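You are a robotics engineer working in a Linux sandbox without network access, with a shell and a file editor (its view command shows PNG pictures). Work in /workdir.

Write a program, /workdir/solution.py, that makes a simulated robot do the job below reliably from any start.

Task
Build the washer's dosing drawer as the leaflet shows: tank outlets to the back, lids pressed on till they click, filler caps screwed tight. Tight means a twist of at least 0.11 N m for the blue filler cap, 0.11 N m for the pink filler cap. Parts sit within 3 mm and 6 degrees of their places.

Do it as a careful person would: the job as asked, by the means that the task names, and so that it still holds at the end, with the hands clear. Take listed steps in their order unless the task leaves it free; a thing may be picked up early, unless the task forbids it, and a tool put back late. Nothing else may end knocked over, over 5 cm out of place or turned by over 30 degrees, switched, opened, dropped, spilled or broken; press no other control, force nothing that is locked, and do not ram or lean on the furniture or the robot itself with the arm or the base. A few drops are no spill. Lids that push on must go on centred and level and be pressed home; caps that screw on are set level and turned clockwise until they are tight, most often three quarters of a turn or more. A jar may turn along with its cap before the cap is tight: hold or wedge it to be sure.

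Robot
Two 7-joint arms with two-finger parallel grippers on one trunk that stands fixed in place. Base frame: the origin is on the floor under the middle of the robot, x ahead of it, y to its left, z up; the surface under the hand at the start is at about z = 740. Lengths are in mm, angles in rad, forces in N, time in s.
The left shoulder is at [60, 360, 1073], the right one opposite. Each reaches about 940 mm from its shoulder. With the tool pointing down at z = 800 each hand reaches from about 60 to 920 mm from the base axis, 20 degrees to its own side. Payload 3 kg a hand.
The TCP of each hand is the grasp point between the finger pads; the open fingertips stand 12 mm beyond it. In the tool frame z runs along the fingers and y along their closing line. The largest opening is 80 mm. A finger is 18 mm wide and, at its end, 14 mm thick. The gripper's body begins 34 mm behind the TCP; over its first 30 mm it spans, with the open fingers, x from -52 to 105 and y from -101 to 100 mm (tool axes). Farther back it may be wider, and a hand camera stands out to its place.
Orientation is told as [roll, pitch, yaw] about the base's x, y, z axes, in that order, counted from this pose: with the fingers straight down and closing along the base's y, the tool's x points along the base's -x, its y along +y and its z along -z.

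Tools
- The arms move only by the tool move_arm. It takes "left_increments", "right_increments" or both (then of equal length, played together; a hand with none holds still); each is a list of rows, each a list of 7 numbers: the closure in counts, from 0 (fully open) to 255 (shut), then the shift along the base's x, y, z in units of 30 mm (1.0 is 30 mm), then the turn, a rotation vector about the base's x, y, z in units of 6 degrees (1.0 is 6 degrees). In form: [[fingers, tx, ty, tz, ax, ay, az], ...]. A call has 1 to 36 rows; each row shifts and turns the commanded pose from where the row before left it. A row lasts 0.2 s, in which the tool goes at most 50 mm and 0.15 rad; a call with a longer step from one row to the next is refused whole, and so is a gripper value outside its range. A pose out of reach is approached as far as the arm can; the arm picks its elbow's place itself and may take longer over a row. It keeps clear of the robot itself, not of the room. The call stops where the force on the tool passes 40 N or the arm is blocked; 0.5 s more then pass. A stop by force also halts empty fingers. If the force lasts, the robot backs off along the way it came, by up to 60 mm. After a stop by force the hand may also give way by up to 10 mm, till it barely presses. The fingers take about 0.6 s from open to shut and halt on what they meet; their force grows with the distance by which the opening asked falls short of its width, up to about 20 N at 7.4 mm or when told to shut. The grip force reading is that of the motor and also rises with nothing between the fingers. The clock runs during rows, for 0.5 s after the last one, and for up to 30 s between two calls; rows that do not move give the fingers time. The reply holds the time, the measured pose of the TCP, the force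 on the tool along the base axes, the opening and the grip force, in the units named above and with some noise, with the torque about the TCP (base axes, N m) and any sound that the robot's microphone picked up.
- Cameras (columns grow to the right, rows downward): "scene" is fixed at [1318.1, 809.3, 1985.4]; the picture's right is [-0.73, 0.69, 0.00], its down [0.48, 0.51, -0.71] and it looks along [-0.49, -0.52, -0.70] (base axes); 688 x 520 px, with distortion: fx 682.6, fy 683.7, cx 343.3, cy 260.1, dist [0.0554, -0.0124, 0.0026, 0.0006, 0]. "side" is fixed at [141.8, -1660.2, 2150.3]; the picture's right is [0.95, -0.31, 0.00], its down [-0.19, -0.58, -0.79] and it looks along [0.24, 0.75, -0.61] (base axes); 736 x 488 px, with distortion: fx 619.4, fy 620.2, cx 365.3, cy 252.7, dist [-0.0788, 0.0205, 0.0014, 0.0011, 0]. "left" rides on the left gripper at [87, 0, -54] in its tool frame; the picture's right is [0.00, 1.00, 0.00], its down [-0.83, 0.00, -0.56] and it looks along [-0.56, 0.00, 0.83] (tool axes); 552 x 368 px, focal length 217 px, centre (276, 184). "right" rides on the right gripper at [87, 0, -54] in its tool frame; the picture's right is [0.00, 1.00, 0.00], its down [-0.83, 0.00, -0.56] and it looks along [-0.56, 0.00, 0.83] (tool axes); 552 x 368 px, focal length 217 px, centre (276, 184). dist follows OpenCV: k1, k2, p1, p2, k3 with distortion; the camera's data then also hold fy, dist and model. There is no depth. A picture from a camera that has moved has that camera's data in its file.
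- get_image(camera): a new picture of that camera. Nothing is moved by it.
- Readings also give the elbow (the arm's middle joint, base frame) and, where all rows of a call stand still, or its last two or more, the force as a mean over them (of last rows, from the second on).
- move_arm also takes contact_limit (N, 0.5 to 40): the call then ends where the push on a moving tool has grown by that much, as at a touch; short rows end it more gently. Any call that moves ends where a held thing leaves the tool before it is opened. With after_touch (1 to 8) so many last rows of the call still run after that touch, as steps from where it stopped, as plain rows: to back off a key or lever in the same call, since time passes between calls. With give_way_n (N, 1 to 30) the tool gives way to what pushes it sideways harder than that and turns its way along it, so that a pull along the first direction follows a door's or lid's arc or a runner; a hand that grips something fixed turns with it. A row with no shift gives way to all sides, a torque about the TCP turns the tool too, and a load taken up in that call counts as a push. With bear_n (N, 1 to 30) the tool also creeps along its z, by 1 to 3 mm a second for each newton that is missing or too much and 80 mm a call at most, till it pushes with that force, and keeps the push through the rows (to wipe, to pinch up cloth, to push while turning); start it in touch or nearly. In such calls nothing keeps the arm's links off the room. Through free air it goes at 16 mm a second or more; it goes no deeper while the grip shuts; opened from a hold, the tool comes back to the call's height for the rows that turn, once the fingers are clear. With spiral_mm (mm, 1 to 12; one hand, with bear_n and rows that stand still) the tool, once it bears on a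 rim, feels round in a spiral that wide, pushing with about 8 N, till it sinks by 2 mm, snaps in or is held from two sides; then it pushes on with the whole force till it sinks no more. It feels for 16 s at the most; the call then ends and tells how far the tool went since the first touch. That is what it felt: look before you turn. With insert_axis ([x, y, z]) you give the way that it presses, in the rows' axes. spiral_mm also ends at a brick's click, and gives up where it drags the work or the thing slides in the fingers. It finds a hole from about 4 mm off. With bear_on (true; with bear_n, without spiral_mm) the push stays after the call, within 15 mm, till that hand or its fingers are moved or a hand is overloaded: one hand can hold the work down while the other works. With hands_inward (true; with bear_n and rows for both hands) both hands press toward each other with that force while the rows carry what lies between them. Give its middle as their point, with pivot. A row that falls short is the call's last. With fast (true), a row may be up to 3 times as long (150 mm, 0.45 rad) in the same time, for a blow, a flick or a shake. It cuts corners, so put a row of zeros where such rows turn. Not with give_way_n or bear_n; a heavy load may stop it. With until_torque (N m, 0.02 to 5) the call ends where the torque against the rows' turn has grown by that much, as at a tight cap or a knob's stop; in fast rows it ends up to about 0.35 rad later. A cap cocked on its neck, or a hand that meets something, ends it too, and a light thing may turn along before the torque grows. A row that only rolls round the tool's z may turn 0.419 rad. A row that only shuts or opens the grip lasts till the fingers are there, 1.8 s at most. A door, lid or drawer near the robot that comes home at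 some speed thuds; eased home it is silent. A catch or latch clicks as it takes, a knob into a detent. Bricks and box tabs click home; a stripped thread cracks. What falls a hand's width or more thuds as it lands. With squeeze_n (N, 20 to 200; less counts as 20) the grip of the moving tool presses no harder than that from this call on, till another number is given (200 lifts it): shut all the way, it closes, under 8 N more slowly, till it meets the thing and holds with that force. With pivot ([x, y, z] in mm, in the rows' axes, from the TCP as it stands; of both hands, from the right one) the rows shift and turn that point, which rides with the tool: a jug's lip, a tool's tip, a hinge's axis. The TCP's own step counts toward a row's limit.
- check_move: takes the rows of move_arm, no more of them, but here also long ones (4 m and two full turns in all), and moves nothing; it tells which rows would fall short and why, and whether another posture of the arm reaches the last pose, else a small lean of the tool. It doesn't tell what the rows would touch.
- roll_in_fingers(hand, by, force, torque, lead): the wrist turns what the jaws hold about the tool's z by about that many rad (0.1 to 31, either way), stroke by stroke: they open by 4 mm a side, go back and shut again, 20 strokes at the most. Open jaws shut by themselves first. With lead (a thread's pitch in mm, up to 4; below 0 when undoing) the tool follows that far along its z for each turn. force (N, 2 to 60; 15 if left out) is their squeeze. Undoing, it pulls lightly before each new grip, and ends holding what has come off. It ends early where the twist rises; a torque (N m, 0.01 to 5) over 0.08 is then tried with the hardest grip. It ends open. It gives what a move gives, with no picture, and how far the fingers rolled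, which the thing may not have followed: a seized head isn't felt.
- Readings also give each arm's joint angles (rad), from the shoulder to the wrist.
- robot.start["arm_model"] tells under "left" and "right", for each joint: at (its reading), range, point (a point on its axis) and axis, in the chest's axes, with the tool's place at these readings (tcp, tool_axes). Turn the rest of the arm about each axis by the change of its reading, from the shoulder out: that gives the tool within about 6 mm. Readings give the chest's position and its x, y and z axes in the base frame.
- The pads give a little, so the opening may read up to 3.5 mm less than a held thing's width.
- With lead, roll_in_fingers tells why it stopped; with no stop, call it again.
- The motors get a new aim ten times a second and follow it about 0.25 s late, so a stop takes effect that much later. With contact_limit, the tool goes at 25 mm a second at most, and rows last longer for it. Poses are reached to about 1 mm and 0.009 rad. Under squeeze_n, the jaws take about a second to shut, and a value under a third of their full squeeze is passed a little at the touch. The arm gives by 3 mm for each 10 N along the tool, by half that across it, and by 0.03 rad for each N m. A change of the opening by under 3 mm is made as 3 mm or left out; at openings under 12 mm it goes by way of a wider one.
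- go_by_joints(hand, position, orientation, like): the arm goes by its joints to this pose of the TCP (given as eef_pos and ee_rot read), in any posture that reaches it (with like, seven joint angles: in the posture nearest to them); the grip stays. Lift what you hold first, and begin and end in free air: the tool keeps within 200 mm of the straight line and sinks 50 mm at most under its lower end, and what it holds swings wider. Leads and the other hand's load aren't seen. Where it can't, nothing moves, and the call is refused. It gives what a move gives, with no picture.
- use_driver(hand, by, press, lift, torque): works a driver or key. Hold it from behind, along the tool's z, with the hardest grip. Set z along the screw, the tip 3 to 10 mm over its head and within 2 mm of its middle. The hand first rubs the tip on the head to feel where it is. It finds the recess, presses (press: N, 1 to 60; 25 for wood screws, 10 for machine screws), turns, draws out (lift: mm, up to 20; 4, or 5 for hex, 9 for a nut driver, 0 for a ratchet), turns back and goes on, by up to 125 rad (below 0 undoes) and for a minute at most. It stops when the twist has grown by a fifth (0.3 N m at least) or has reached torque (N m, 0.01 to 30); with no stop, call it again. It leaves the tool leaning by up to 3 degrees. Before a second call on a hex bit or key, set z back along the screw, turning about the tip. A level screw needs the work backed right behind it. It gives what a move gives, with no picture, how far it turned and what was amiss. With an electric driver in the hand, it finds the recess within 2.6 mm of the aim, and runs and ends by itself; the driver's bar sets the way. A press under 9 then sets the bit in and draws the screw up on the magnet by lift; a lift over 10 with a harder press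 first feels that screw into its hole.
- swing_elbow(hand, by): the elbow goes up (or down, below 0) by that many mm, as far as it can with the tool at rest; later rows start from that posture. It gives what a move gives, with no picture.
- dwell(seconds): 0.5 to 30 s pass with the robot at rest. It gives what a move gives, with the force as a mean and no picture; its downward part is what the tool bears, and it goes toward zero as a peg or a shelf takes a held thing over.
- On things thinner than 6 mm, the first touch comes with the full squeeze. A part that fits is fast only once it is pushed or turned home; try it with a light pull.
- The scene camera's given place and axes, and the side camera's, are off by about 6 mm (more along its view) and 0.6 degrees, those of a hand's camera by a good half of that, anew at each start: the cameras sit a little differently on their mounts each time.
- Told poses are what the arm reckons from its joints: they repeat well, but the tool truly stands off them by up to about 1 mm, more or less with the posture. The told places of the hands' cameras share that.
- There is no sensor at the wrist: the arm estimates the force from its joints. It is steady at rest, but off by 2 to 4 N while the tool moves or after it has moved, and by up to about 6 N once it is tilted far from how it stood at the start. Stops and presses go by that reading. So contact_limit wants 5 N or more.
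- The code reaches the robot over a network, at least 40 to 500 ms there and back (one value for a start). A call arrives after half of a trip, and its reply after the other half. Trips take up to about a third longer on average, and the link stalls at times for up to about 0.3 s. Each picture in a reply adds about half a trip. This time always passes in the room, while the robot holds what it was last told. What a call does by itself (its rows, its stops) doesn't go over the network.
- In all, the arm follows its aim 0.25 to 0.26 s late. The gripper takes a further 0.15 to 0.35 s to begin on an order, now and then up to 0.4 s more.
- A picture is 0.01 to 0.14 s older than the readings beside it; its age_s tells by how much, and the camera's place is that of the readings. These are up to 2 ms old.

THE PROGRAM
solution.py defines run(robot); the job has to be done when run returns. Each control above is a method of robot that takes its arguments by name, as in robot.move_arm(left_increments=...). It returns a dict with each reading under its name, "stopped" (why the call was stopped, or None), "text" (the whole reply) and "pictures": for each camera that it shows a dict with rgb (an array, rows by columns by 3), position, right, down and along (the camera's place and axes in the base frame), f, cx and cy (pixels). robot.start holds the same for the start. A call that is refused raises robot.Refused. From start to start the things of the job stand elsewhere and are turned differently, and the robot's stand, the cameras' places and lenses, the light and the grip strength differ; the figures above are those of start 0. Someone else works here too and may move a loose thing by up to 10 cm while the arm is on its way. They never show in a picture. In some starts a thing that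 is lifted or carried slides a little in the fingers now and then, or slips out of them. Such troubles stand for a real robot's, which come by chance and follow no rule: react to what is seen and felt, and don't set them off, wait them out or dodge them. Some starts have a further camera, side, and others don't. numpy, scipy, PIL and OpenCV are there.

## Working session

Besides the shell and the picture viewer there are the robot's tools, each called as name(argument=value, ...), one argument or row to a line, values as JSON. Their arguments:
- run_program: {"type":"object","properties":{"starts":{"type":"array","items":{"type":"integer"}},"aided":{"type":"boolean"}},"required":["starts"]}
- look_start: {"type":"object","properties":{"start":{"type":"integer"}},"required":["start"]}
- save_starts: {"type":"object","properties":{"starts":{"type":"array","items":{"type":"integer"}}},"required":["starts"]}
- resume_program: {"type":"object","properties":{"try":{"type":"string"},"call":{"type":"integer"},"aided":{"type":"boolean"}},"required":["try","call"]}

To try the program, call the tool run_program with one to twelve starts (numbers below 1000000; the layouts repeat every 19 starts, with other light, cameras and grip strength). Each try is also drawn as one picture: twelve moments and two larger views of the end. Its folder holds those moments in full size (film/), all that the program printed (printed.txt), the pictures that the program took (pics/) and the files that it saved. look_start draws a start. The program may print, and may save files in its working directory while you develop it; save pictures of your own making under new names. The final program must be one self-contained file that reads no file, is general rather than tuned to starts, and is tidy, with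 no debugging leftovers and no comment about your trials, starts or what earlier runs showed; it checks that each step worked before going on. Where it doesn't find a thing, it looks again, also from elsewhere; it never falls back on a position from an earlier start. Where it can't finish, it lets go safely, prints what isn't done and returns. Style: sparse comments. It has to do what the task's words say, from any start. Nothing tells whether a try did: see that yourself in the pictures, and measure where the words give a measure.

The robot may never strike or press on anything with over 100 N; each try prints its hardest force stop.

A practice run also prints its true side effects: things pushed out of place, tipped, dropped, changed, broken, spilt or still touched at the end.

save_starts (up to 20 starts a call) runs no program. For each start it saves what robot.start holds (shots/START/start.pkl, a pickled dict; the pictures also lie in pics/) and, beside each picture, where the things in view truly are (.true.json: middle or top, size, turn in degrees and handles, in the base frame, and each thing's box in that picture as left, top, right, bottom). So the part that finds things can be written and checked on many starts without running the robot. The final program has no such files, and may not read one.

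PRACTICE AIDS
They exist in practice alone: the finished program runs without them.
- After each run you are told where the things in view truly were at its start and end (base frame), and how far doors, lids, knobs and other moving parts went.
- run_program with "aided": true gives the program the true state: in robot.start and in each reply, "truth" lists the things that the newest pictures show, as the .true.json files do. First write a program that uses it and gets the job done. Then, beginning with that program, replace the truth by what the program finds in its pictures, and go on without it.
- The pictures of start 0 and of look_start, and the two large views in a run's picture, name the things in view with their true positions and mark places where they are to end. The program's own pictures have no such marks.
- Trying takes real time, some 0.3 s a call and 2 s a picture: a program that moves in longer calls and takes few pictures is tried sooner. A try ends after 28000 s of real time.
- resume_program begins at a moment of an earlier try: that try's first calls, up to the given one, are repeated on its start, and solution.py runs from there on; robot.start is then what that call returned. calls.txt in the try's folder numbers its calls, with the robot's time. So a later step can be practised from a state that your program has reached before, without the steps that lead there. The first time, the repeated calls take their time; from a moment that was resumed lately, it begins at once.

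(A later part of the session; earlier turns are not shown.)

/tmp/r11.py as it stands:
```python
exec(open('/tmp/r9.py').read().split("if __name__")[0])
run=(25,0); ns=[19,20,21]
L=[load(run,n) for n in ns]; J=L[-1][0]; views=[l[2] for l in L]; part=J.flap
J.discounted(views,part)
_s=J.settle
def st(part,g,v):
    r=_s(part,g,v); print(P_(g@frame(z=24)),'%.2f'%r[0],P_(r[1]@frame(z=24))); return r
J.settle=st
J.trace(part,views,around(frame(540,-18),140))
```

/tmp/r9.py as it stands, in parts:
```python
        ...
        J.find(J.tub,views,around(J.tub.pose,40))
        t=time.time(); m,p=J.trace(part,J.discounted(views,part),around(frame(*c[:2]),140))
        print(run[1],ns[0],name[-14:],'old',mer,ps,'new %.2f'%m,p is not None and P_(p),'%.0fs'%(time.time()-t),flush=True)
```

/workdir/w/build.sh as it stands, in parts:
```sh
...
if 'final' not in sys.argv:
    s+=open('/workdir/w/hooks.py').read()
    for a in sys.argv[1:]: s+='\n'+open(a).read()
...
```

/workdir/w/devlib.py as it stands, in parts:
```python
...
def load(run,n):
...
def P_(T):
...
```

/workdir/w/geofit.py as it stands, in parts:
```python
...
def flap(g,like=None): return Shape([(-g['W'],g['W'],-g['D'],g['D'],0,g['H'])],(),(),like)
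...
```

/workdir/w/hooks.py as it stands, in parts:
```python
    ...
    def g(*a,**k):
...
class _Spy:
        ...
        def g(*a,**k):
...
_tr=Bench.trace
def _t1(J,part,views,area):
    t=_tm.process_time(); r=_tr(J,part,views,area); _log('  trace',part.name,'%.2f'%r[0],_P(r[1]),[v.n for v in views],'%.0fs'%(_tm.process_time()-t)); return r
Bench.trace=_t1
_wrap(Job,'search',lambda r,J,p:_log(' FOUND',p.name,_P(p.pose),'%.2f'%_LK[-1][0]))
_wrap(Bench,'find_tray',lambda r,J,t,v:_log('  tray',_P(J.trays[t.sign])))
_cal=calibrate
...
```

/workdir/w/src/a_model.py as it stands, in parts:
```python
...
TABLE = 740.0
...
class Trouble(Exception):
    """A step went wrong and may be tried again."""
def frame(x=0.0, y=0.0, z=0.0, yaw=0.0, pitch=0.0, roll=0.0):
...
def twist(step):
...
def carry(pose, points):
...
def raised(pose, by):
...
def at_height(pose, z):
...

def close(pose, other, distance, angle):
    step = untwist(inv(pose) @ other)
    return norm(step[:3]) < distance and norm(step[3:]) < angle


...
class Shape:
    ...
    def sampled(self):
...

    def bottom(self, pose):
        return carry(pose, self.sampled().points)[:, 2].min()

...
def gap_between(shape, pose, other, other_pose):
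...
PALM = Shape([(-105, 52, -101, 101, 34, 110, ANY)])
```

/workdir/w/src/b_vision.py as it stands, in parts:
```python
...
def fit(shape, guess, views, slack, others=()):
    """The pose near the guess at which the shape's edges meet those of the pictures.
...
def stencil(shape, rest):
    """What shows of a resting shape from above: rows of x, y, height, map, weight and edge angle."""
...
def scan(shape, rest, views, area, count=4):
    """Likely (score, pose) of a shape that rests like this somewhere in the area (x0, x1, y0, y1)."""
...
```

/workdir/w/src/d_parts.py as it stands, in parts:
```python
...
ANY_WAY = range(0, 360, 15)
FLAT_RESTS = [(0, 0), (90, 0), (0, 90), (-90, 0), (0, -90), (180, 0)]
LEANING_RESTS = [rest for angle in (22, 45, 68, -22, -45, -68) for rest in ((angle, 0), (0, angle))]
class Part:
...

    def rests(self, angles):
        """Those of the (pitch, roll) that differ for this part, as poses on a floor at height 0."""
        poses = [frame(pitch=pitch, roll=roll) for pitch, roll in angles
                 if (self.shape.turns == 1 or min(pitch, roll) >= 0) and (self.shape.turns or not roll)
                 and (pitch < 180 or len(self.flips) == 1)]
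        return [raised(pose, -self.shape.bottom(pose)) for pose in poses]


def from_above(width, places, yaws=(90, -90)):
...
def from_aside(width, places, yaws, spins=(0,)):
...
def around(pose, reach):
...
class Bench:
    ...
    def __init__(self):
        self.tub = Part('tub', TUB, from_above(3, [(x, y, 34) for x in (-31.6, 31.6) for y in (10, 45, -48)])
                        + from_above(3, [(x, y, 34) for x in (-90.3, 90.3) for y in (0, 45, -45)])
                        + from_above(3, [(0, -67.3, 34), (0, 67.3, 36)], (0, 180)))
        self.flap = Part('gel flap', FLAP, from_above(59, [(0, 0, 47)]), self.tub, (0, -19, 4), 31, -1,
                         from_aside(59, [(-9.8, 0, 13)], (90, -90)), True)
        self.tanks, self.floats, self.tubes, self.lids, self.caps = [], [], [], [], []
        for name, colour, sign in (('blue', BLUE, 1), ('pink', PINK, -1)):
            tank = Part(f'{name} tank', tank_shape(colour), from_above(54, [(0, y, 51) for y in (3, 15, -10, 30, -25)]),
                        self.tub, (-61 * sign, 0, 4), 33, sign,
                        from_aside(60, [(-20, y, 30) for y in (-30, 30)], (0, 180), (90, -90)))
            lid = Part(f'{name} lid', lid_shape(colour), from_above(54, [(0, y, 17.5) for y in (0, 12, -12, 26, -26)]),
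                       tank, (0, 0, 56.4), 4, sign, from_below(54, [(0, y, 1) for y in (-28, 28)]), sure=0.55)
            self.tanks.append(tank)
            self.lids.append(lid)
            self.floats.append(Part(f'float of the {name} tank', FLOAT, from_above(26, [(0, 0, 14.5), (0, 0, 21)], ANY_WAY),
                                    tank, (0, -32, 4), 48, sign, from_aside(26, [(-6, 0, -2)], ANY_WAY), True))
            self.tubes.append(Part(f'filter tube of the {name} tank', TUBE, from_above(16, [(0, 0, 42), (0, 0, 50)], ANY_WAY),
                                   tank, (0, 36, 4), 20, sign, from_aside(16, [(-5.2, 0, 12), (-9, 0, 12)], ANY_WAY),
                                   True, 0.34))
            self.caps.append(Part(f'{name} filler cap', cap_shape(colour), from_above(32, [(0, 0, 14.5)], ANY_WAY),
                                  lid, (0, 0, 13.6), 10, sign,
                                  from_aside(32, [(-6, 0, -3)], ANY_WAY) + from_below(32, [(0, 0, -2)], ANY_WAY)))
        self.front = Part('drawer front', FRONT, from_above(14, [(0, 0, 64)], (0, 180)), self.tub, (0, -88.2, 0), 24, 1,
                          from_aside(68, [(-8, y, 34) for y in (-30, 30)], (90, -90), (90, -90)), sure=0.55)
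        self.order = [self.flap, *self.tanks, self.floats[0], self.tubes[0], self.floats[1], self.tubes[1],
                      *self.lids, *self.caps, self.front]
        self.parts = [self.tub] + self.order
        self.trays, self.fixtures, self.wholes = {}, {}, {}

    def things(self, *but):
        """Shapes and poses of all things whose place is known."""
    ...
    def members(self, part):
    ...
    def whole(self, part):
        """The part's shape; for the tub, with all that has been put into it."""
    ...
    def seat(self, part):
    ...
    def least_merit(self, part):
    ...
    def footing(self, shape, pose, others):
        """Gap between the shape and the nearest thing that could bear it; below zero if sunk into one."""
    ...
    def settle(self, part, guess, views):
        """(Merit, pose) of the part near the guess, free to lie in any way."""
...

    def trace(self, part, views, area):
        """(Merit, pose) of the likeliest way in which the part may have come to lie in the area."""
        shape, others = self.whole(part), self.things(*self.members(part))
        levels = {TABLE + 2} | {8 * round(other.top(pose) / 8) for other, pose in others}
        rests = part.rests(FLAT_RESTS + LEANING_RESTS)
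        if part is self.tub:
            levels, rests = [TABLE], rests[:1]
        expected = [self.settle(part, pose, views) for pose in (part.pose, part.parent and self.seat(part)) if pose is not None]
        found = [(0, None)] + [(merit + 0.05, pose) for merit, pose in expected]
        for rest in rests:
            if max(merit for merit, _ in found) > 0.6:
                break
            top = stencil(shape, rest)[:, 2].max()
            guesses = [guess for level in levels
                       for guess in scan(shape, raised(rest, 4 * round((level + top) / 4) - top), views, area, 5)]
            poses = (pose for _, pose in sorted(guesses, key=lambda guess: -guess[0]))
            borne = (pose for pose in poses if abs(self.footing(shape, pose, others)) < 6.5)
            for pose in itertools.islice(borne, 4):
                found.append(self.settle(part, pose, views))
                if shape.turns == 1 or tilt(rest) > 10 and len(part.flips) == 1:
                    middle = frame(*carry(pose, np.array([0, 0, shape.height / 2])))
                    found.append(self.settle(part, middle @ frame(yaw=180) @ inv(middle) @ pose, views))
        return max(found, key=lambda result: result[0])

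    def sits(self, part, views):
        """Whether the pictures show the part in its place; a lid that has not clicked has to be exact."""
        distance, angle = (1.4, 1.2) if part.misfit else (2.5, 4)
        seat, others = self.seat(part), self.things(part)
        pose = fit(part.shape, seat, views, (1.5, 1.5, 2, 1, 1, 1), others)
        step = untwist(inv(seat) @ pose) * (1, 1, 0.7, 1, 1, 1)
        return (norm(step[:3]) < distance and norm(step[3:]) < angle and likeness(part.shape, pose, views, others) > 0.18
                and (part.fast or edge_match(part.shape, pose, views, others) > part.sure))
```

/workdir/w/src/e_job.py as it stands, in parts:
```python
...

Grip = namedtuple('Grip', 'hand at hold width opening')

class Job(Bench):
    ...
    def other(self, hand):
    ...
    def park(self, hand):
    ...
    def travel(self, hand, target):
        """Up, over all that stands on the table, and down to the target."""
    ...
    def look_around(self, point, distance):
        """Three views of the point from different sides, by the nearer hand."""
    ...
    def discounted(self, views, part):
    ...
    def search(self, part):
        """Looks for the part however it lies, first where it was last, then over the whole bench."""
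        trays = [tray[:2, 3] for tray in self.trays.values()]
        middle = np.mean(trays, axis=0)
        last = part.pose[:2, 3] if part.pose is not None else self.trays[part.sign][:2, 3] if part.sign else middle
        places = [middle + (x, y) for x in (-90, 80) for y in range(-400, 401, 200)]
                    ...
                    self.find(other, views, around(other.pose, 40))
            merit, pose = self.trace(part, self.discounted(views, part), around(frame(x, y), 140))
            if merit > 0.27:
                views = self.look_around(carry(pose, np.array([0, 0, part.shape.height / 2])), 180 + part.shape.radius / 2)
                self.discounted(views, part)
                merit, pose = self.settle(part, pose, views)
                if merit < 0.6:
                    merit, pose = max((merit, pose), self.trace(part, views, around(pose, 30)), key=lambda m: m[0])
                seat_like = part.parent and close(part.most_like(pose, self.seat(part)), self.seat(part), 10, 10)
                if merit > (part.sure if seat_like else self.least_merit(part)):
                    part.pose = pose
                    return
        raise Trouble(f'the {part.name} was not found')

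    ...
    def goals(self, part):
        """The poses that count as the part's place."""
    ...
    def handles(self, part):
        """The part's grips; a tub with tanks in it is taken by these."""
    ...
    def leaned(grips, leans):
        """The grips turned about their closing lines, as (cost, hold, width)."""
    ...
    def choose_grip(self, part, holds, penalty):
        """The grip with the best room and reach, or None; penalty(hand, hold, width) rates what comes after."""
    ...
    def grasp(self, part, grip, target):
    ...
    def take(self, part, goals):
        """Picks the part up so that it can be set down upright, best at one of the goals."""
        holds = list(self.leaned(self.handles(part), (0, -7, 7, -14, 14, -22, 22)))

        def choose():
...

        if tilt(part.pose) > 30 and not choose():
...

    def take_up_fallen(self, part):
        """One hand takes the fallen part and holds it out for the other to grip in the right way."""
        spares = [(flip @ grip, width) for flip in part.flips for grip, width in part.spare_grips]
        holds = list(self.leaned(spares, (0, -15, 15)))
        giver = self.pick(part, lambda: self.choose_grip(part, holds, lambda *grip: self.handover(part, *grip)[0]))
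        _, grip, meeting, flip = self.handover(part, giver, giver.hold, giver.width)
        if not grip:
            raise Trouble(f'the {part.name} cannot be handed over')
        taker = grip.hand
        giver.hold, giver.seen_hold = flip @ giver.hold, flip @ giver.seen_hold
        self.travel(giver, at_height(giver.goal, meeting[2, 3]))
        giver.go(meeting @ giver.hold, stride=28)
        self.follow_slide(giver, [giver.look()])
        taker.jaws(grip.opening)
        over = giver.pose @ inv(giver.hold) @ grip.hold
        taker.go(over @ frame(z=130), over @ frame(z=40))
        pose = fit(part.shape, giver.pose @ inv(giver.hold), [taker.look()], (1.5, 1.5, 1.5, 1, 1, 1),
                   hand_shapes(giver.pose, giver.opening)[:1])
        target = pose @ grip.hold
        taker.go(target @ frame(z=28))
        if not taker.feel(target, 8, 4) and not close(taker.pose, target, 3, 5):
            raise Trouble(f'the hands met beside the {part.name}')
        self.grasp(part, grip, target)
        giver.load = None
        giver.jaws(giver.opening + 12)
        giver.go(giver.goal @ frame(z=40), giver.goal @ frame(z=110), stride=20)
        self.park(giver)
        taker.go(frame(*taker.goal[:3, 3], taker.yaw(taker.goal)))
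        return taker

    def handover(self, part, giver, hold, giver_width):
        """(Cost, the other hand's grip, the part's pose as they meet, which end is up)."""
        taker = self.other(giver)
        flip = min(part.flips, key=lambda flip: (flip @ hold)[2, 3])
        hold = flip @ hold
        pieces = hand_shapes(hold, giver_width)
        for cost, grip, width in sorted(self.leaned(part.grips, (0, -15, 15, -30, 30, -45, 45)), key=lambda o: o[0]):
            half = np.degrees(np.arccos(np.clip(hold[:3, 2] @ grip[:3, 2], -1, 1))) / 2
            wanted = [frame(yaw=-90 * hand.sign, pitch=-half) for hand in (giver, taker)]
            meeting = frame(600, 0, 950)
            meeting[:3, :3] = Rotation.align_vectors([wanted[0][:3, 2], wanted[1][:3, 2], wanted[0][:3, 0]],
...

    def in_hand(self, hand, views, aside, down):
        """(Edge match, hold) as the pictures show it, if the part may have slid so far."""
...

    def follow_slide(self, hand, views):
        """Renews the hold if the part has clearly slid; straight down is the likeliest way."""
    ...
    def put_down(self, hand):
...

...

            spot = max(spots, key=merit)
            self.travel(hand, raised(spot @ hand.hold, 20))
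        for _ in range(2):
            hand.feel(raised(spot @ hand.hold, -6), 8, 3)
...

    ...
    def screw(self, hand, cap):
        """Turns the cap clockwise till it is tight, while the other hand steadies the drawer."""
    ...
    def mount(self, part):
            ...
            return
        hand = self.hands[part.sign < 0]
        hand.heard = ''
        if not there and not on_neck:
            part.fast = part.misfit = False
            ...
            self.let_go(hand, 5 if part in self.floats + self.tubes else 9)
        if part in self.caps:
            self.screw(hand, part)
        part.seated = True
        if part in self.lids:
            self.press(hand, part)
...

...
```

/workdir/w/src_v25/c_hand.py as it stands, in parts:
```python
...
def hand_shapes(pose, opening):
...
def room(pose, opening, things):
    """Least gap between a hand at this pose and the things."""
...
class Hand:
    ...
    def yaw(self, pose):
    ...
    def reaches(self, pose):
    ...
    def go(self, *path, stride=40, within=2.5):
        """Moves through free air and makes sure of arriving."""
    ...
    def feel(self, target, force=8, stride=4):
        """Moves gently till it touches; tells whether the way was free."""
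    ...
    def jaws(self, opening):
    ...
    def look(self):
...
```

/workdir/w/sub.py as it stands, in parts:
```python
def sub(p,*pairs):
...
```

```bash
cd /workdir/w; export OMP_NUM_THREADS=1; python3 - <<'E'
exec(open('/workdir/w/sub.py').read())
sub('src/d_parts.py',
("""                    middle = frame(*carry(pose, np.array([0, 0, shape.height / 2])))
                    found.append(self.settle(part, middle @ frame(yaw=180) @ inv(middle) @ pose, views))
        return max(found, key=lambda result: result[0])
""","""                    found.append(self.settle(part, about(shape.middle(pose), frame(yaw=180)) @ pose, views))
        best = max(found, key=lambda result: result[0])
        for step in np.random.default_rng(0).normal(0, (4, 4, 4, 8, 8, 8), (20, 6)):
            if 0.2 < best[0] < 0.55:
                nearby = self.settle(part, about(shape.middle(best[1]), twist(step)) @ best[1], views)
                best = max(best, nearby, key=lambda result: result[0])
        return best
"""),
("from_above(54, [(0, y, 17.5) for y in (0, 12, -12, 26, -26)]),\n                       tank,","from_above(54, [(0, y, 17.5) for y in (0, 12, -12, 26, -26)])\n                       + from_above(23.6, [(0, 0, 27)], ANY_WAY), tank,"),
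("from_above(32, [(0, 0, 14.5)], ANY_WAY)","from_above(32, [(0, 0, 14.5), (0, 0, 21)], ANY_WAY)"),
("from_aside(59, [(-9.8, 0, 13)], (90, -90)), True)","from_aside(59, [(-10.5, 0, 13)], (90, -90)) + from_aside(48, [(-10.5, 0, 24)], (90, -90), (90, -90)), True)"),
("from_aside(16, [(-5.2, 0, 12), (-9, 0, 12)], ANY_WAY),\n","from_aside(16, [(-5.5, 0, 12), (-9, 0, 12)], ANY_WAY)\n                                   + from_aside(48, [(-6, 0, 24)], ANY_WAY, (90, -90)),"),
("from_aside(68, [(-8, y, 34) for y in (-30, 30)], (90, -90), (90, -90)), sure=0.55)","from_aside(68, [(-8, 0, 34)], (90, -90), (90, -90))\n                          + from_aside(68, [(-85, 0, 34)], (0, 180), (90, -90)), sure=0.55)"))
sub('src/a_model.py',
("def close(",'''def about(point, motion):
    return frame(*point) @ motion @ frame(*-point)


def close('''),
("    def bottom(self",'''    def middle(self, pose):
        return carry(pose, np.array([0, 0, self.sampled().height / 2]))

    def bottom(self'''))
sub('src/e_job.py',
("            merit, pose = self.trace(part, self.discounted(views, part), around(frame(x, y), 140))\n",
"""            if part.parent and self.sits(part, views):
                part.pose = self.seat(part)
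                return
            merit, pose = self.trace(part, self.discounted(views, part), around(frame(x, y), 140))
"""),
("""                views = self.look_around(carry(pose, np.array([0, 0, part.shape.height / 2])), 180 + part.shape.radius / 2)
                self.discounted(views, part)
""","""                views = self.discounted(self.look_around(part.shape.middle(pose), 180 + part.shape.radius / 2), part)
"""),
("                if merit < 0.6:\n","                if merit < 0.55:\n"),
(("                seat_like =","                    part.pose = pose\n"),"                if merit > self.least_merit(part):\n"),
("(0, -7, 7, -14, 14, -22, 22)))","(0, -7, 7, -14, 14, -22, 22, -33, 33, -44, 44)))"),
(("    def take_up_fallen(","    def in_hand("),'''    def take_up_fallen(self, part):
        """One hand takes the fallen part, and it goes from hand to hand till one has it in the right way."""
        spares = [(flip @ grip, width) for flip in part.flips for grip, width in part.spare_grips]
        holds = list(self.leaned(spares, (0, -15, 15, -30, 30)))
        hand = self.pick(part, lambda: self.choose_grip(part, holds, lambda *grip: self.relay(part, *grip)[0]))
        flip = part.low_end(hand.hold)
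        hand.hold, hand.seen_hold = flip @ hand.hold, flip @ hand.seen_hold
        _, steps = self.relay(part, hand, hand.hold, hand.width)
        if not steps:
            raise Trouble(f'the {part.name} needs another grip')
        self.travel(hand, at_height(hand.goal, MEETING[2]))
        for grip, meeting in steps:
            hand = self.hand_over(hand, grip, meeting)
        hand.go(frame(*hand.goal[:3, 3], hand.yaw(hand.goal)))
        return hand

    def relay(self, part, giver, hold, width, twice=True):
        """(Cost, handovers) that lead from this hold to a proper grip."""
        hold = part.low_end(hold) @ hold
        for cost, *step in self.handovers(part, giver, hold, width, part.grips):
            return cost, [step]
        for cost, grip, meeting in itertools.islice(self.handovers(part, giver, hold, width, part.spare_grips), 3 * twice):
            more, steps = self.relay(part, grip.hand, grip.hold, grip.width, False)
            if steps:
                return cost + more + 8, [(grip, meeting)] + steps
        return 30, []

    def handovers(self, part, giver, hold, giver_width, grips):
        """Yields (cost, the other hand's grip, the part's pose as they meet); the long front stays upright."""
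        taker, pieces = self.other(giver), hand_shapes(hold, giver_width)
        for cost, grip, width in sorted(self.leaned(grips, (0, -15, 15, -30, 30, -45, 45)), key=lambda option: option[0]):
            half = np.degrees(np.arccos(np.clip(hold[:3, 2] @ grip[:3, 2], -1, 1))) / 2
            giving, taking = (frame(yaw=-90 * hand.sign, pitch=-half)[:3] for hand in (giver, taker))
            meeting = frame(*MEETING)
            meeting[:3, :3] = Rotation.align_vectors(
                [giving[:, 2], taking[:, 2], giving[:, 0], (0, 0, 1)], [hold[:3, 2], grip[:3, 2], hold[:3, 0], (0, 0, 1)],
                [1, 1, 0.01, 100 * (part is self.front)])[0].as_matrix()
            opening = min(80, width + 14)
            if (half > 25 and giver.reaches(meeting @ hold) and taker.reaches(meeting @ grip)
                    and room(grip, opening, pieces) > 4 and gap_between(PALM, grip, part.shape, np.eye(4)) > 3):
                yield cost / 2, Grip(taker, grip, grip, width, opening), meeting

    def hand_over(self, giver, grip, meeting):
        part, taker = giver.load, grip.hand
        giver.go(meeting @ giver.hold, stride=28)
        self.follow_slide(giver, [giver.look()])
        taker.jaws(grip.opening)
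        over = giver.pose @ inv(giver.hold) @ grip.hold
        taker.go(over @ frame(z=130), over @ frame(z=45))
        pose = fit(part.shape, giver.pose @ inv(giver.hold), [taker.look()], (1.5, 1.5, 1.5, 1, 1, 1),
                   hand_shapes(giver.pose, giver.opening)[:1])
        target = pose @ grip.hold
        taker.go(target @ frame(z=34))
        if not taker.feel(target, 8, 4) and not close(taker.pose, target, 3, 5):
            raise Trouble(f'the hands met beside the {part.name}')
        self.grasp(part, grip, target)
        giver.load = None
        giver.jaws(giver.opening + 12)
        giver.go(giver.goal @ frame(z=40), giver.goal @ frame(z=110), stride=20)
        self.park(giver)
        return taker

'''),
("Grip = namedtuple(","MEETING = (600, 0, 950)\nGrip = namedtuple("),
("            self.travel(hand, raised(spot @ hand.hold, 20))\n","            self.travel(hand, raised(spot @ hand.hold, 90))\n"),
("""        hand = self.hands[part.sign < 0]
        hand.heard = ''
""","""        hand = near_hand = self.hands[part.sign < 0]
        hand.heard = ''
"""),
("""        if part in self.caps:
            self.screw(hand, part)
""","""        if part in self.caps:
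            hand = near_hand
            self.screw(hand, part)
"""))
sub('src/d_parts.py',("    def rests(self",'''    def low_end(self, hold):
        """The flip that names the held end of a reversible part its bottom."""
        return min(self.flips, key=lambda flip: (flip @ hold)[2, 3])

    def rests(self'''))
E
cat > /tmp/t2.py <<'E'
exec(open('/workdir/w/devlib.py').read())
J,h,v=load((25,0),53)
for p in J.order:
    if not p.seated: p.pose=None
class Done(Exception): pass
def pick(part,choose):
    t=time.time(); g=choose()
    if not g: print('   no grip'); raise Done
    c,steps=J.relay(part,g.hand,g.hold,g.width)
    print('  ',g.hand.side[0],P_(part.pose@g.at),'w',g.width,'| steps',[(s[0].hand.side[0],P_(s[1]@s[0].hold),s[0].width) for s in steps],'%.1fs'%(time.time()-t)); raise Done
J.pick=pick
J.flap.seated=False; J.flap.pose=None; J.tanks[1].seated=False; J.tanks[1].pose=None
for part in (J.flap,J.tanks[1],J.floats[1],J.tubes[1],J.lids[1],J.caps[1],J.front):
    for ang in FLAT_RESTS[1:]:
        for rest in part.rests([ang]):
            part.pose=frame(620,280,744,30)@rest
            print(part.name,ang,end='')
            try: J.take(part,J.goals(part))
            except Done: pass
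    part.pose=None
E
python3 /tmp/t2.py; python3 /tmp/r11.py | tail -22 | sort -k6 | cut -d')' -f2- | sort | tail -2
```

```text
gel flap (90, 0)   no grip
gel flap (0, 90)   l (626.5 268.7 757.5 y-60.0) w 59 | steps [('r', '(600.0 -33.2 983.2 y90.0 t0.0,-45.0)', 59)] 0.0s
pink tank (90, 0)   l (629.4 323.7 792.9 y-60.0 t-0.0,-15.0) w 60 | steps [('r', '(614.6 -45.7 991.4 y10.8 t49.5,-8.9)', 54)] 3.7s
pink tank (0, 90)   l (646.9 233.3 847.3 y-60.0 t0.0,46.0) w 54 | steps [('r', '(600.0 -40.5 994.2 y90.0 t-0.0,-29.5)', 54)] 0.1s
pink tank (-90, 0)   l (577.5 293.7 792.9 y-60.0 t0.0,-15.0) w 60 | steps [('r', '(585.4 -45.7 991.4 y169.2 t-49.5,-8.9)', 54)] 3.7s
pink tank (0, -90)   l (593.1 326.7 857.3 y-60.0 t-0.0,-46.0) w 54 | steps [('r', '(634.8 -25.0 979.7 y140.0 t-41.8,-36.0)', 60), ('l', '(600.7 49.1 988.1 y-26.6 t-47.0,-22.8)', 54)] 0.1s
pink tank (180, 0)   no grip
float of the pink tank (90, 0)   l (635.1 288.7 765.3 y30.0 t-0.0,46.0) w 26 | steps [('r', '(596.9 -21.4 958.2 y1.6 t68.9,-2.3)', 26)] 0.2s
filter tube of the pink tank (90, 0)   l (658.9 302.4 760.3 y30.0 t-0.0,46.0) w 16 | steps [('r', '(592.5 -40.0 966.8 y-29.7 t63.3,35.6)', 16)] 0.1s
pink lid (90, 0)   l (645.9 294.9 779.3 y30.0 t-0.0,46.0) w 23.6 | steps [('r', '(628.7 -5.2 960.9 y15.4 t64.5,-18.1)', 54), ('l', '(600.0 17.4 952.3 y-90.0 t0.0,-82.5)', 54)] 0.2s
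pink lid (0, 90)   l (630.2 262.3 829.3 y-60.0 t0.0,46.0) w 54 | steps [('r', '(600.0 -34.2 966.3 y90.0 t0.0,-37.0)', 54)] 0.1s
pink lid (180, 0)   l (606.0 304.2 765.4 y-60.0) w 54 | steps [('r', '(600.0 -17.5 950.0 y90.0 t-0.0,-90.0)', 54)] 0.0s
pink filler cap (90, 0)   l (635.1 288.7 768.3 y30.0 t-0.0,46.0) w 32 | steps [('r', '(602.0 -4.3 951.7 y1.6 t68.9,-2.3)', 32), ('l', '(600.0 14.4 951.9 y-15.0 t-79.7,-21.4)', 32)] 0.4s
pink filler cap (180, 0)   l (620.0 280.0 759.8 y-15.0) w 32 | steps [('r', '(600.0 -14.5 950.0 y-30.0 t77.9,45.0)', 32)] 0.1s
drawer front (90, 0)   l (649.4 297.0 926.7 y-60.0) w 68 | steps [('r', '(600.0 -0.9 1014.0 y90.6 t0.0,-0.8)', 14)] 0.0s
drawer front (0, 90)   l (637.0 250.6 769.7 y30.0) w 68 | steps [('r', '(539.9 -59.8 984.6 y134.3 t-89.6,-0.6)', 68), ('l', '(600.0 0.9 1014.0 y-90.6 t-0.0,-0.8)', 14)] 0.4s
drawer front (-90, 0)   l (562.1 246.6 850.0 y30.0 t0.0,-46.0) w 14 | steps [('r', '(578.7 -85.2 984.6 y-167.8 t-89.5,0.0)', 68), ('l', '(600.0 0.9 1014.0 y-120.6 t0.4,-0.7)', 14)] 0.1s
drawer front (0, -90)   l (603.0 309.4 770.2 y30.0) w 68 | steps [('r', '(660.1 -59.8 984.6 y45.7 t89.6,-0.6)', 68), ('l', '(600.0 0.9 1014.0 y-89.4 t0.0,-0.8)', 14)] 0.4s
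drawer front (180, 0)   no grip
 0.44 (542.6 -27.7 782.6 y84.4 t15.2,-47.4)
 0.45 (542.5 -28.0 782.7 y83.8 t15.6,-46.7)
```

```bash
cd /workdir/w; export OMP_NUM_THREADS=1; python3 - <<'E'
exec(open('/workdir/w/sub.py').read())
sub('src/d_parts.py',
(("    def trace(","    def sits("),'''    def trace(self, part, views, area, hints):
        """(Merit, pose) of the likeliest way in which the part may have come to lie in the area."""
        shape, others = self.whole(part), self.things(*self.members(part))
        levels = {TABLE + 2} | {8 * round(other.top(pose) / 8) for other, pose in others}
        rests = part.rests(FLAT_RESTS + LEANING_RESTS)
        if part is self.tub:
            levels, rests = [TABLE], rests[:1]
        best = 0, None

        def better(guess):
            return max(best, self.settle(part, guess, views), key=lambda result: result[0])

        for hint in hints:
            best = better(hint)
        for rest in rests:
            if best[0] > 0.55:
                break
            top = stencil(shape, rest)[:, 2].max()
            guesses = [guess for level in levels
                       for guess in scan(shape, raised(rest, 4 * round((level + top) / 4) - top), views, area, 5)]
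            poses = (pose for _, pose in sorted(guesses, key=lambda guess: -guess[0]))
            for pose in itertools.islice((pose for pose in poses if abs(self.footing(shape, pose, others)) < 6.5), 4):
                best = better(pose)
        middle = shape.middle(np.eye(4))
        nudges = [twist(step) for step in np.random.default_rng(0).normal(0, (4, 4, 4, 8, 8, 8), (16, 6))]
        for turn in (frame(pitch=90), frame(yaw=180), frame(pitch=180), frame(roll=180)):
            if best[0] > 0.2:
                best = better(best[1] @ about(middle, turn))
        for nudge in nudges:
            if 0.2 < best[0] < 0.55:
                best = better(best[1] @ about(middle, nudge))
        return best

'''))
sub('src/e_job.py',
(("            merit, pose = self.trace(part, self.discounted(views, part), around(frame(x, y), 140))","                if merit > self.least_merit(part):"),
"""            hints = [pose for pose in (part.pose, part.parent and self.seat(part)) if pose is not None]
            merit, pose = self.trace(part, self.discounted(views, part), around(frame(x, y), 140), hints)
            if merit > 0.27:
                views = self.look_around(part.shape.middle(pose), 180 + part.shape.radius / 2)
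                merit, pose = self.trace(part, self.discounted(views, part), around(pose, 30), [pose])
"""),
("        holds = list(self.leaned(self.handles(part), (0, -7, 7, -14, 14, -22, 22, -33, 33, -44, 44)))\n",
"""        holds = self.leaned(self.handles(part), (0, -7, 7, -14, 14, -22, 22, -33, 33, -44, 44))
        holds = [(cost, hold, width) for cost, hold, width in holds if PALM.bottom(hold) > 2]
"""))
sub('hooks.py',("def _t1(J,part,views,area):\n    t=_tm.process_time(); r=_tr(J,part,views,area);","def _t1(J,part,views,*a):\n    t=_tm.process_time(); r=_tr(J,part,views,*a); _N['merit']=r[0];"),
("'%.2f'%_LK[-1][0]))\n_wrap(Bench,'find_tray'","'%.2f'%_N.pop('merit',9)))\n_wrap(Bench,'find_tray'"))
E
sed -i 's/around(frame(\*c\[:2\]),140))/around(frame(*c[:2]),140),[part.pose,J.seat(part)])/' /tmp/r9.py
(python3 /tmp/r9.py "[(25,0),(25,1),(24,12)]" > /tmp/o1 2>&1 &  python3 /tmp/r9.py "[(25,2)]" > /tmp/o2 2>&1; wait); cat /tmp/o1 /tmp/o2 | sed 's/ old \([0-9.]*\) (\([^ ]* [^ ]* [^ ]*\)[^)]*)/ \1 \2/'; python3 /tmp/t2.py | cut -c1-90
```

```text
0 19 gel flap 0.82 538.6 -36.2 765.8 new 0.31 (556.0 -29.4 775.7 y-76.4 t5.5,-87.5) 13s
0 40  the blue tank 0.62 574.9 357.8 744.0 new 0.62 (574.9 357.9 744.0 y18.9) 2s
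0 53  the blue tank 0.64 539.1 255.8 751.5 new 0.59 (539.1 255.8 750.4 y85.1 t0.0,-86.7) 5s
0 69  the pink tank 0.73 527.4 -103.9 804.6 new 0.52 (527.4 -103.9 804.5 y12.2 t-0.0,-0.7) 9s
0 93 lue filler cap 0.69 607.0 252.2 744.0 new 0.70 (607.0 252.3 744.0 y110.6) 2s
0 105 ink filler cap 0.68 574.7 -155.6 740.0 new 0.67 (574.6 -155.6 740.0 y64.5) 2s
1 19 gel flap 0.69 800.8 -176.9 744.0 new 0.59 (800.8 -176.9 744.0 y-84.3) 2s
1 40  the blue tank 0.59 675.3 332.6 758.4 new 0.51 (675.5 332.6 758.4 y40.3 t0.0,-1.7) 8s
1 52  the blue tank 0.56 709.2 93.0 747.1 new 0.21 (600.7 55.6 746.4 y172.6 t0.0,-45.6) 10s
1 55  the blue tank 0.51 707.2 90.1 748.2 new 0.24 (707.2 89.6 748.2 y-126.2 t0.0,-3.8) 11s
1 59  the blue tank 0.60 707.4 88.1 747.5 new 0.29 (759.7 79.2 739.9 y36.5 t0.0,-23.0) 11s
1 62  the blue tank 0.50 711.1 91.7 748.0 new 0.23 (707.1 89.9 748.3 y-129.9 t-0.0,-3.8) 11s
1 80 pink lid 0.70 699.2 -282.3 744.0 new 0.70 (699.2 -282.3 744.0 y-82.9) 4s
1 92 lue filler cap 0.68 697.1 169.5 740.0 new 0.68 (697.1 169.5 740.0 y-53.4) 2s
1 95 lue filler cap 0.70 696.9 170.2 754.0 new 0.70 (696.9 170.2 753.9 y127.3 t-0.0,-177.8) 2s
1 104 lue filler cap 0.66 673.7 93.1 818.7 new 0.55 (673.8 93.1 818.8 y-7.5 t0.0,-1.7) 9s
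12 43  the blue tank 0.21 688.3 314.1 799.8 new 0.70 (603.2 202.1 751.6 y93.0 t0.0,-89.0) 5s
12 46  the blue tank 0.19 667.8 268.7 779.5 new 0.64 (603.5 202.3 751.5 y92.7 t-0.0,-88.7) 5s
12 49  the blue tank 0.31 622.3 84.7 746.2 new 0.66 (605.1 153.4 751.4 y-88.2 t0.0,-84.7) 5s
12 52  the blue tank 0.15 605.5 127.6 784.9 new 0.64 (602.7 202.2 751.6 y92.9 t0.0,-88.1) 4s
2 19 gel flap 0.79 802.0 -207.2 745.0 new 0.68 (802.0 -207.1 745.0 y87.4 t-1.2,0.2) 2s
2 56 blue lid 0.73 660.7 157.3 745.9 new 0.58 (660.7 157.3 746.0 y-87.8 t-1.6,13.8) 4s
2 62 blue lid 0.68 652.4 90.8 799.9 new 0.50 (660.3 157.8 746.8 y-87.7 t-1.9,14.1) 32s
2 65 blue lid 0.72 652.1 90.6 791.6 new 0.61 (660.7 158.0 747.1 y-87.8 t-2.2,14.2) 1s
2 69 blue lid 0.66 660.5 158.1 746.5 new 0.55 (660.5 158.2 746.7 y-87.8 t-1.9,14.2) 31s
2 81 ink filler cap 0.61 735.1 -294.4 744.0 new 0.61 (735.1 -294.4 744.0 y100.5) 2s
2 84 ink filler cap 0.54 734.8 -294.2 744.0 new 0.54 (734.4 -294.9 745.2 y-113.4 t0.0,-6.3) 11s
2 91 ink filler cap 0.56 648.9 -28.8 818.2 new 0.49 (648.9 -28.9 818.3 y171.1 t0.0,-1.5) 9s
2 94 ink filler cap 0.62 651.3 -54.8 782.6 new 0.50 (648.8 -28.4 818.6 y78.1 t-0.0,-2.4) 9s
2 105 drawer front 0.53 739.9 223.6 759.8 new 0.59 (740.0 223.7 759.6 y-91.7 t-89.2,1.9) 19s
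2 108 drawer front 0.40 740.1 224.6 760.0 new 0.49 (740.1 224.6 759.9 y-91.3 t-90.6,2.2) 57s
2 151 pink lid 0.68 648.5 -29.1 817.7 new 0.30 (648.7 -28.9 800.4 y89.1 t0.1,-0.6) 30s
2 154 pink lid 0.59 649.0 -28.9 817.8 new 0.27 (648.5 -28.9 800.5 y89.1) 30s
gel flap (90, 0)   no grip
gel flap (0, 90)   l (626.5 268.7 757.5 y-60.0) w 59 | steps [('r', '(600.0 -33.2 983.2 y9
pink tank (90, 0)   l (629.4 323.7 792.9 y-60.0 t-0.0,-15.0) w 60 | steps [('r', '(614.6 -
pink tank (0, 90)   l (646.9 233.3 847.3 y-60.0 t0.0,46.0) w 54 | steps [('r', '(600.0 -40
pink tank (-90, 0)   l (577.5 293.7 792.9 y-60.0 t0.0,-15.0) w 60 | steps [('r', '(585.4 -
pink tank (0, -90)   l (593.1 326.7 857.3 y-60.0 t-0.0,-46.0) w 54 | steps [('r', '(634.8 
pink tank (180, 0)   no grip
float of the pink tank (90, 0)   l (615.6 277.4 764.9 y30.0 t-0.0,-15.0) w 26 | steps [('r
filter tube of the pink tank (90, 0)   l (665.8 306.4 760.3 y30.0 t-0.0,46.0) w 16 | steps
pink lid (90, 0)   no grip
pink lid (0, 90)   r (633.1 253.0 817.1 y126.4 t-16.7,-44.8) w 23.6 | steps [('l', '(592.8
pink lid (180, 0)   l (606.0 304.2 765.4 y-60.0) w 54 | steps [('r', '(600.0 -17.5 950.0 y
pink filler cap (90, 0)   l (614.7 276.9 767.9 y30.0 t-0.0,-15.0) w 32 | steps [('r', '(60
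pink filler cap (180, 0)   l (620.0 280.0 759.8 y-15.0) w 32 | steps [('r', '(600.0 -14.5 
drawer front (90, 0)   l (649.4 297.0 926.7 y-60.0) w 68 | steps [('r', '(600.0 -0.9 1014.
drawer front (0, 90)   l (637.0 250.6 769.7 y30.0) w 68 | steps [('r', '(539.9 -59.8 984.6
drawer front (-90, 0)   l (562.1 246.6 850.0 y30.0 t0.0,-46.0) w 14 | steps [('r', '(578.7
drawer front (0, -90)   l (603.0 309.4 770.2 y30.0) w 68 | steps [('r', '(660.1 -59.8 984.
drawer front (180, 0)   no grip
```

```bash
cd /workdir; ls; ls w w/src; wc -l w/src/*.py; cat w/build.sh; ls runs | tail -20
```

```text
pics
runs
shots
solution.py
start0
w
w:
a.png
b.png
build.sh
devlib.py
dl.sh
drop_hook.py
explib.py
geo.py
geofit.pkl
geofit.py
hooks.py
mont.py
scenes.png
show.txt
sm.sh
src
src_v22
src_v25
sub.py
vis0.py

w/src:
a_model.py
b_vision.py
c_hand.py
d_parts.py
e_job.py
  256 w/src/a_model.py
  317 w/src/b_vision.py
  134 w/src/c_hand.py
  216 w/src/d_parts.py
  575 w/src/e_job.py
 1498 total
#!/bin/bash
cd /workdir
python3 - "$@" <<'PY'
import glob,sys
s='\n\n'.join(open(f).read() for f in sorted(glob.glob('/workdir/w/src/[a-z]_*.py')))
if 'final' not in sys.argv:
    s+=open('/workdir/w/hooks.py').read()
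    for a in sys.argv[1:]: s+='\n'+open(a).read()
compile(s,'solution.py','exec'); open('/workdir/solution.py','w').write(s); print(len(s.splitlines()),'lines')
PY
022_start13
022_start14
022_start15
022_start8
022_start9
023_start10
023_start12
023_start3
023_start4
023_start5
023_start8
024_start10
024_start12
024_start3
024_start8
025_start0
025_start1
025_start2
026_start0
027_start0
```

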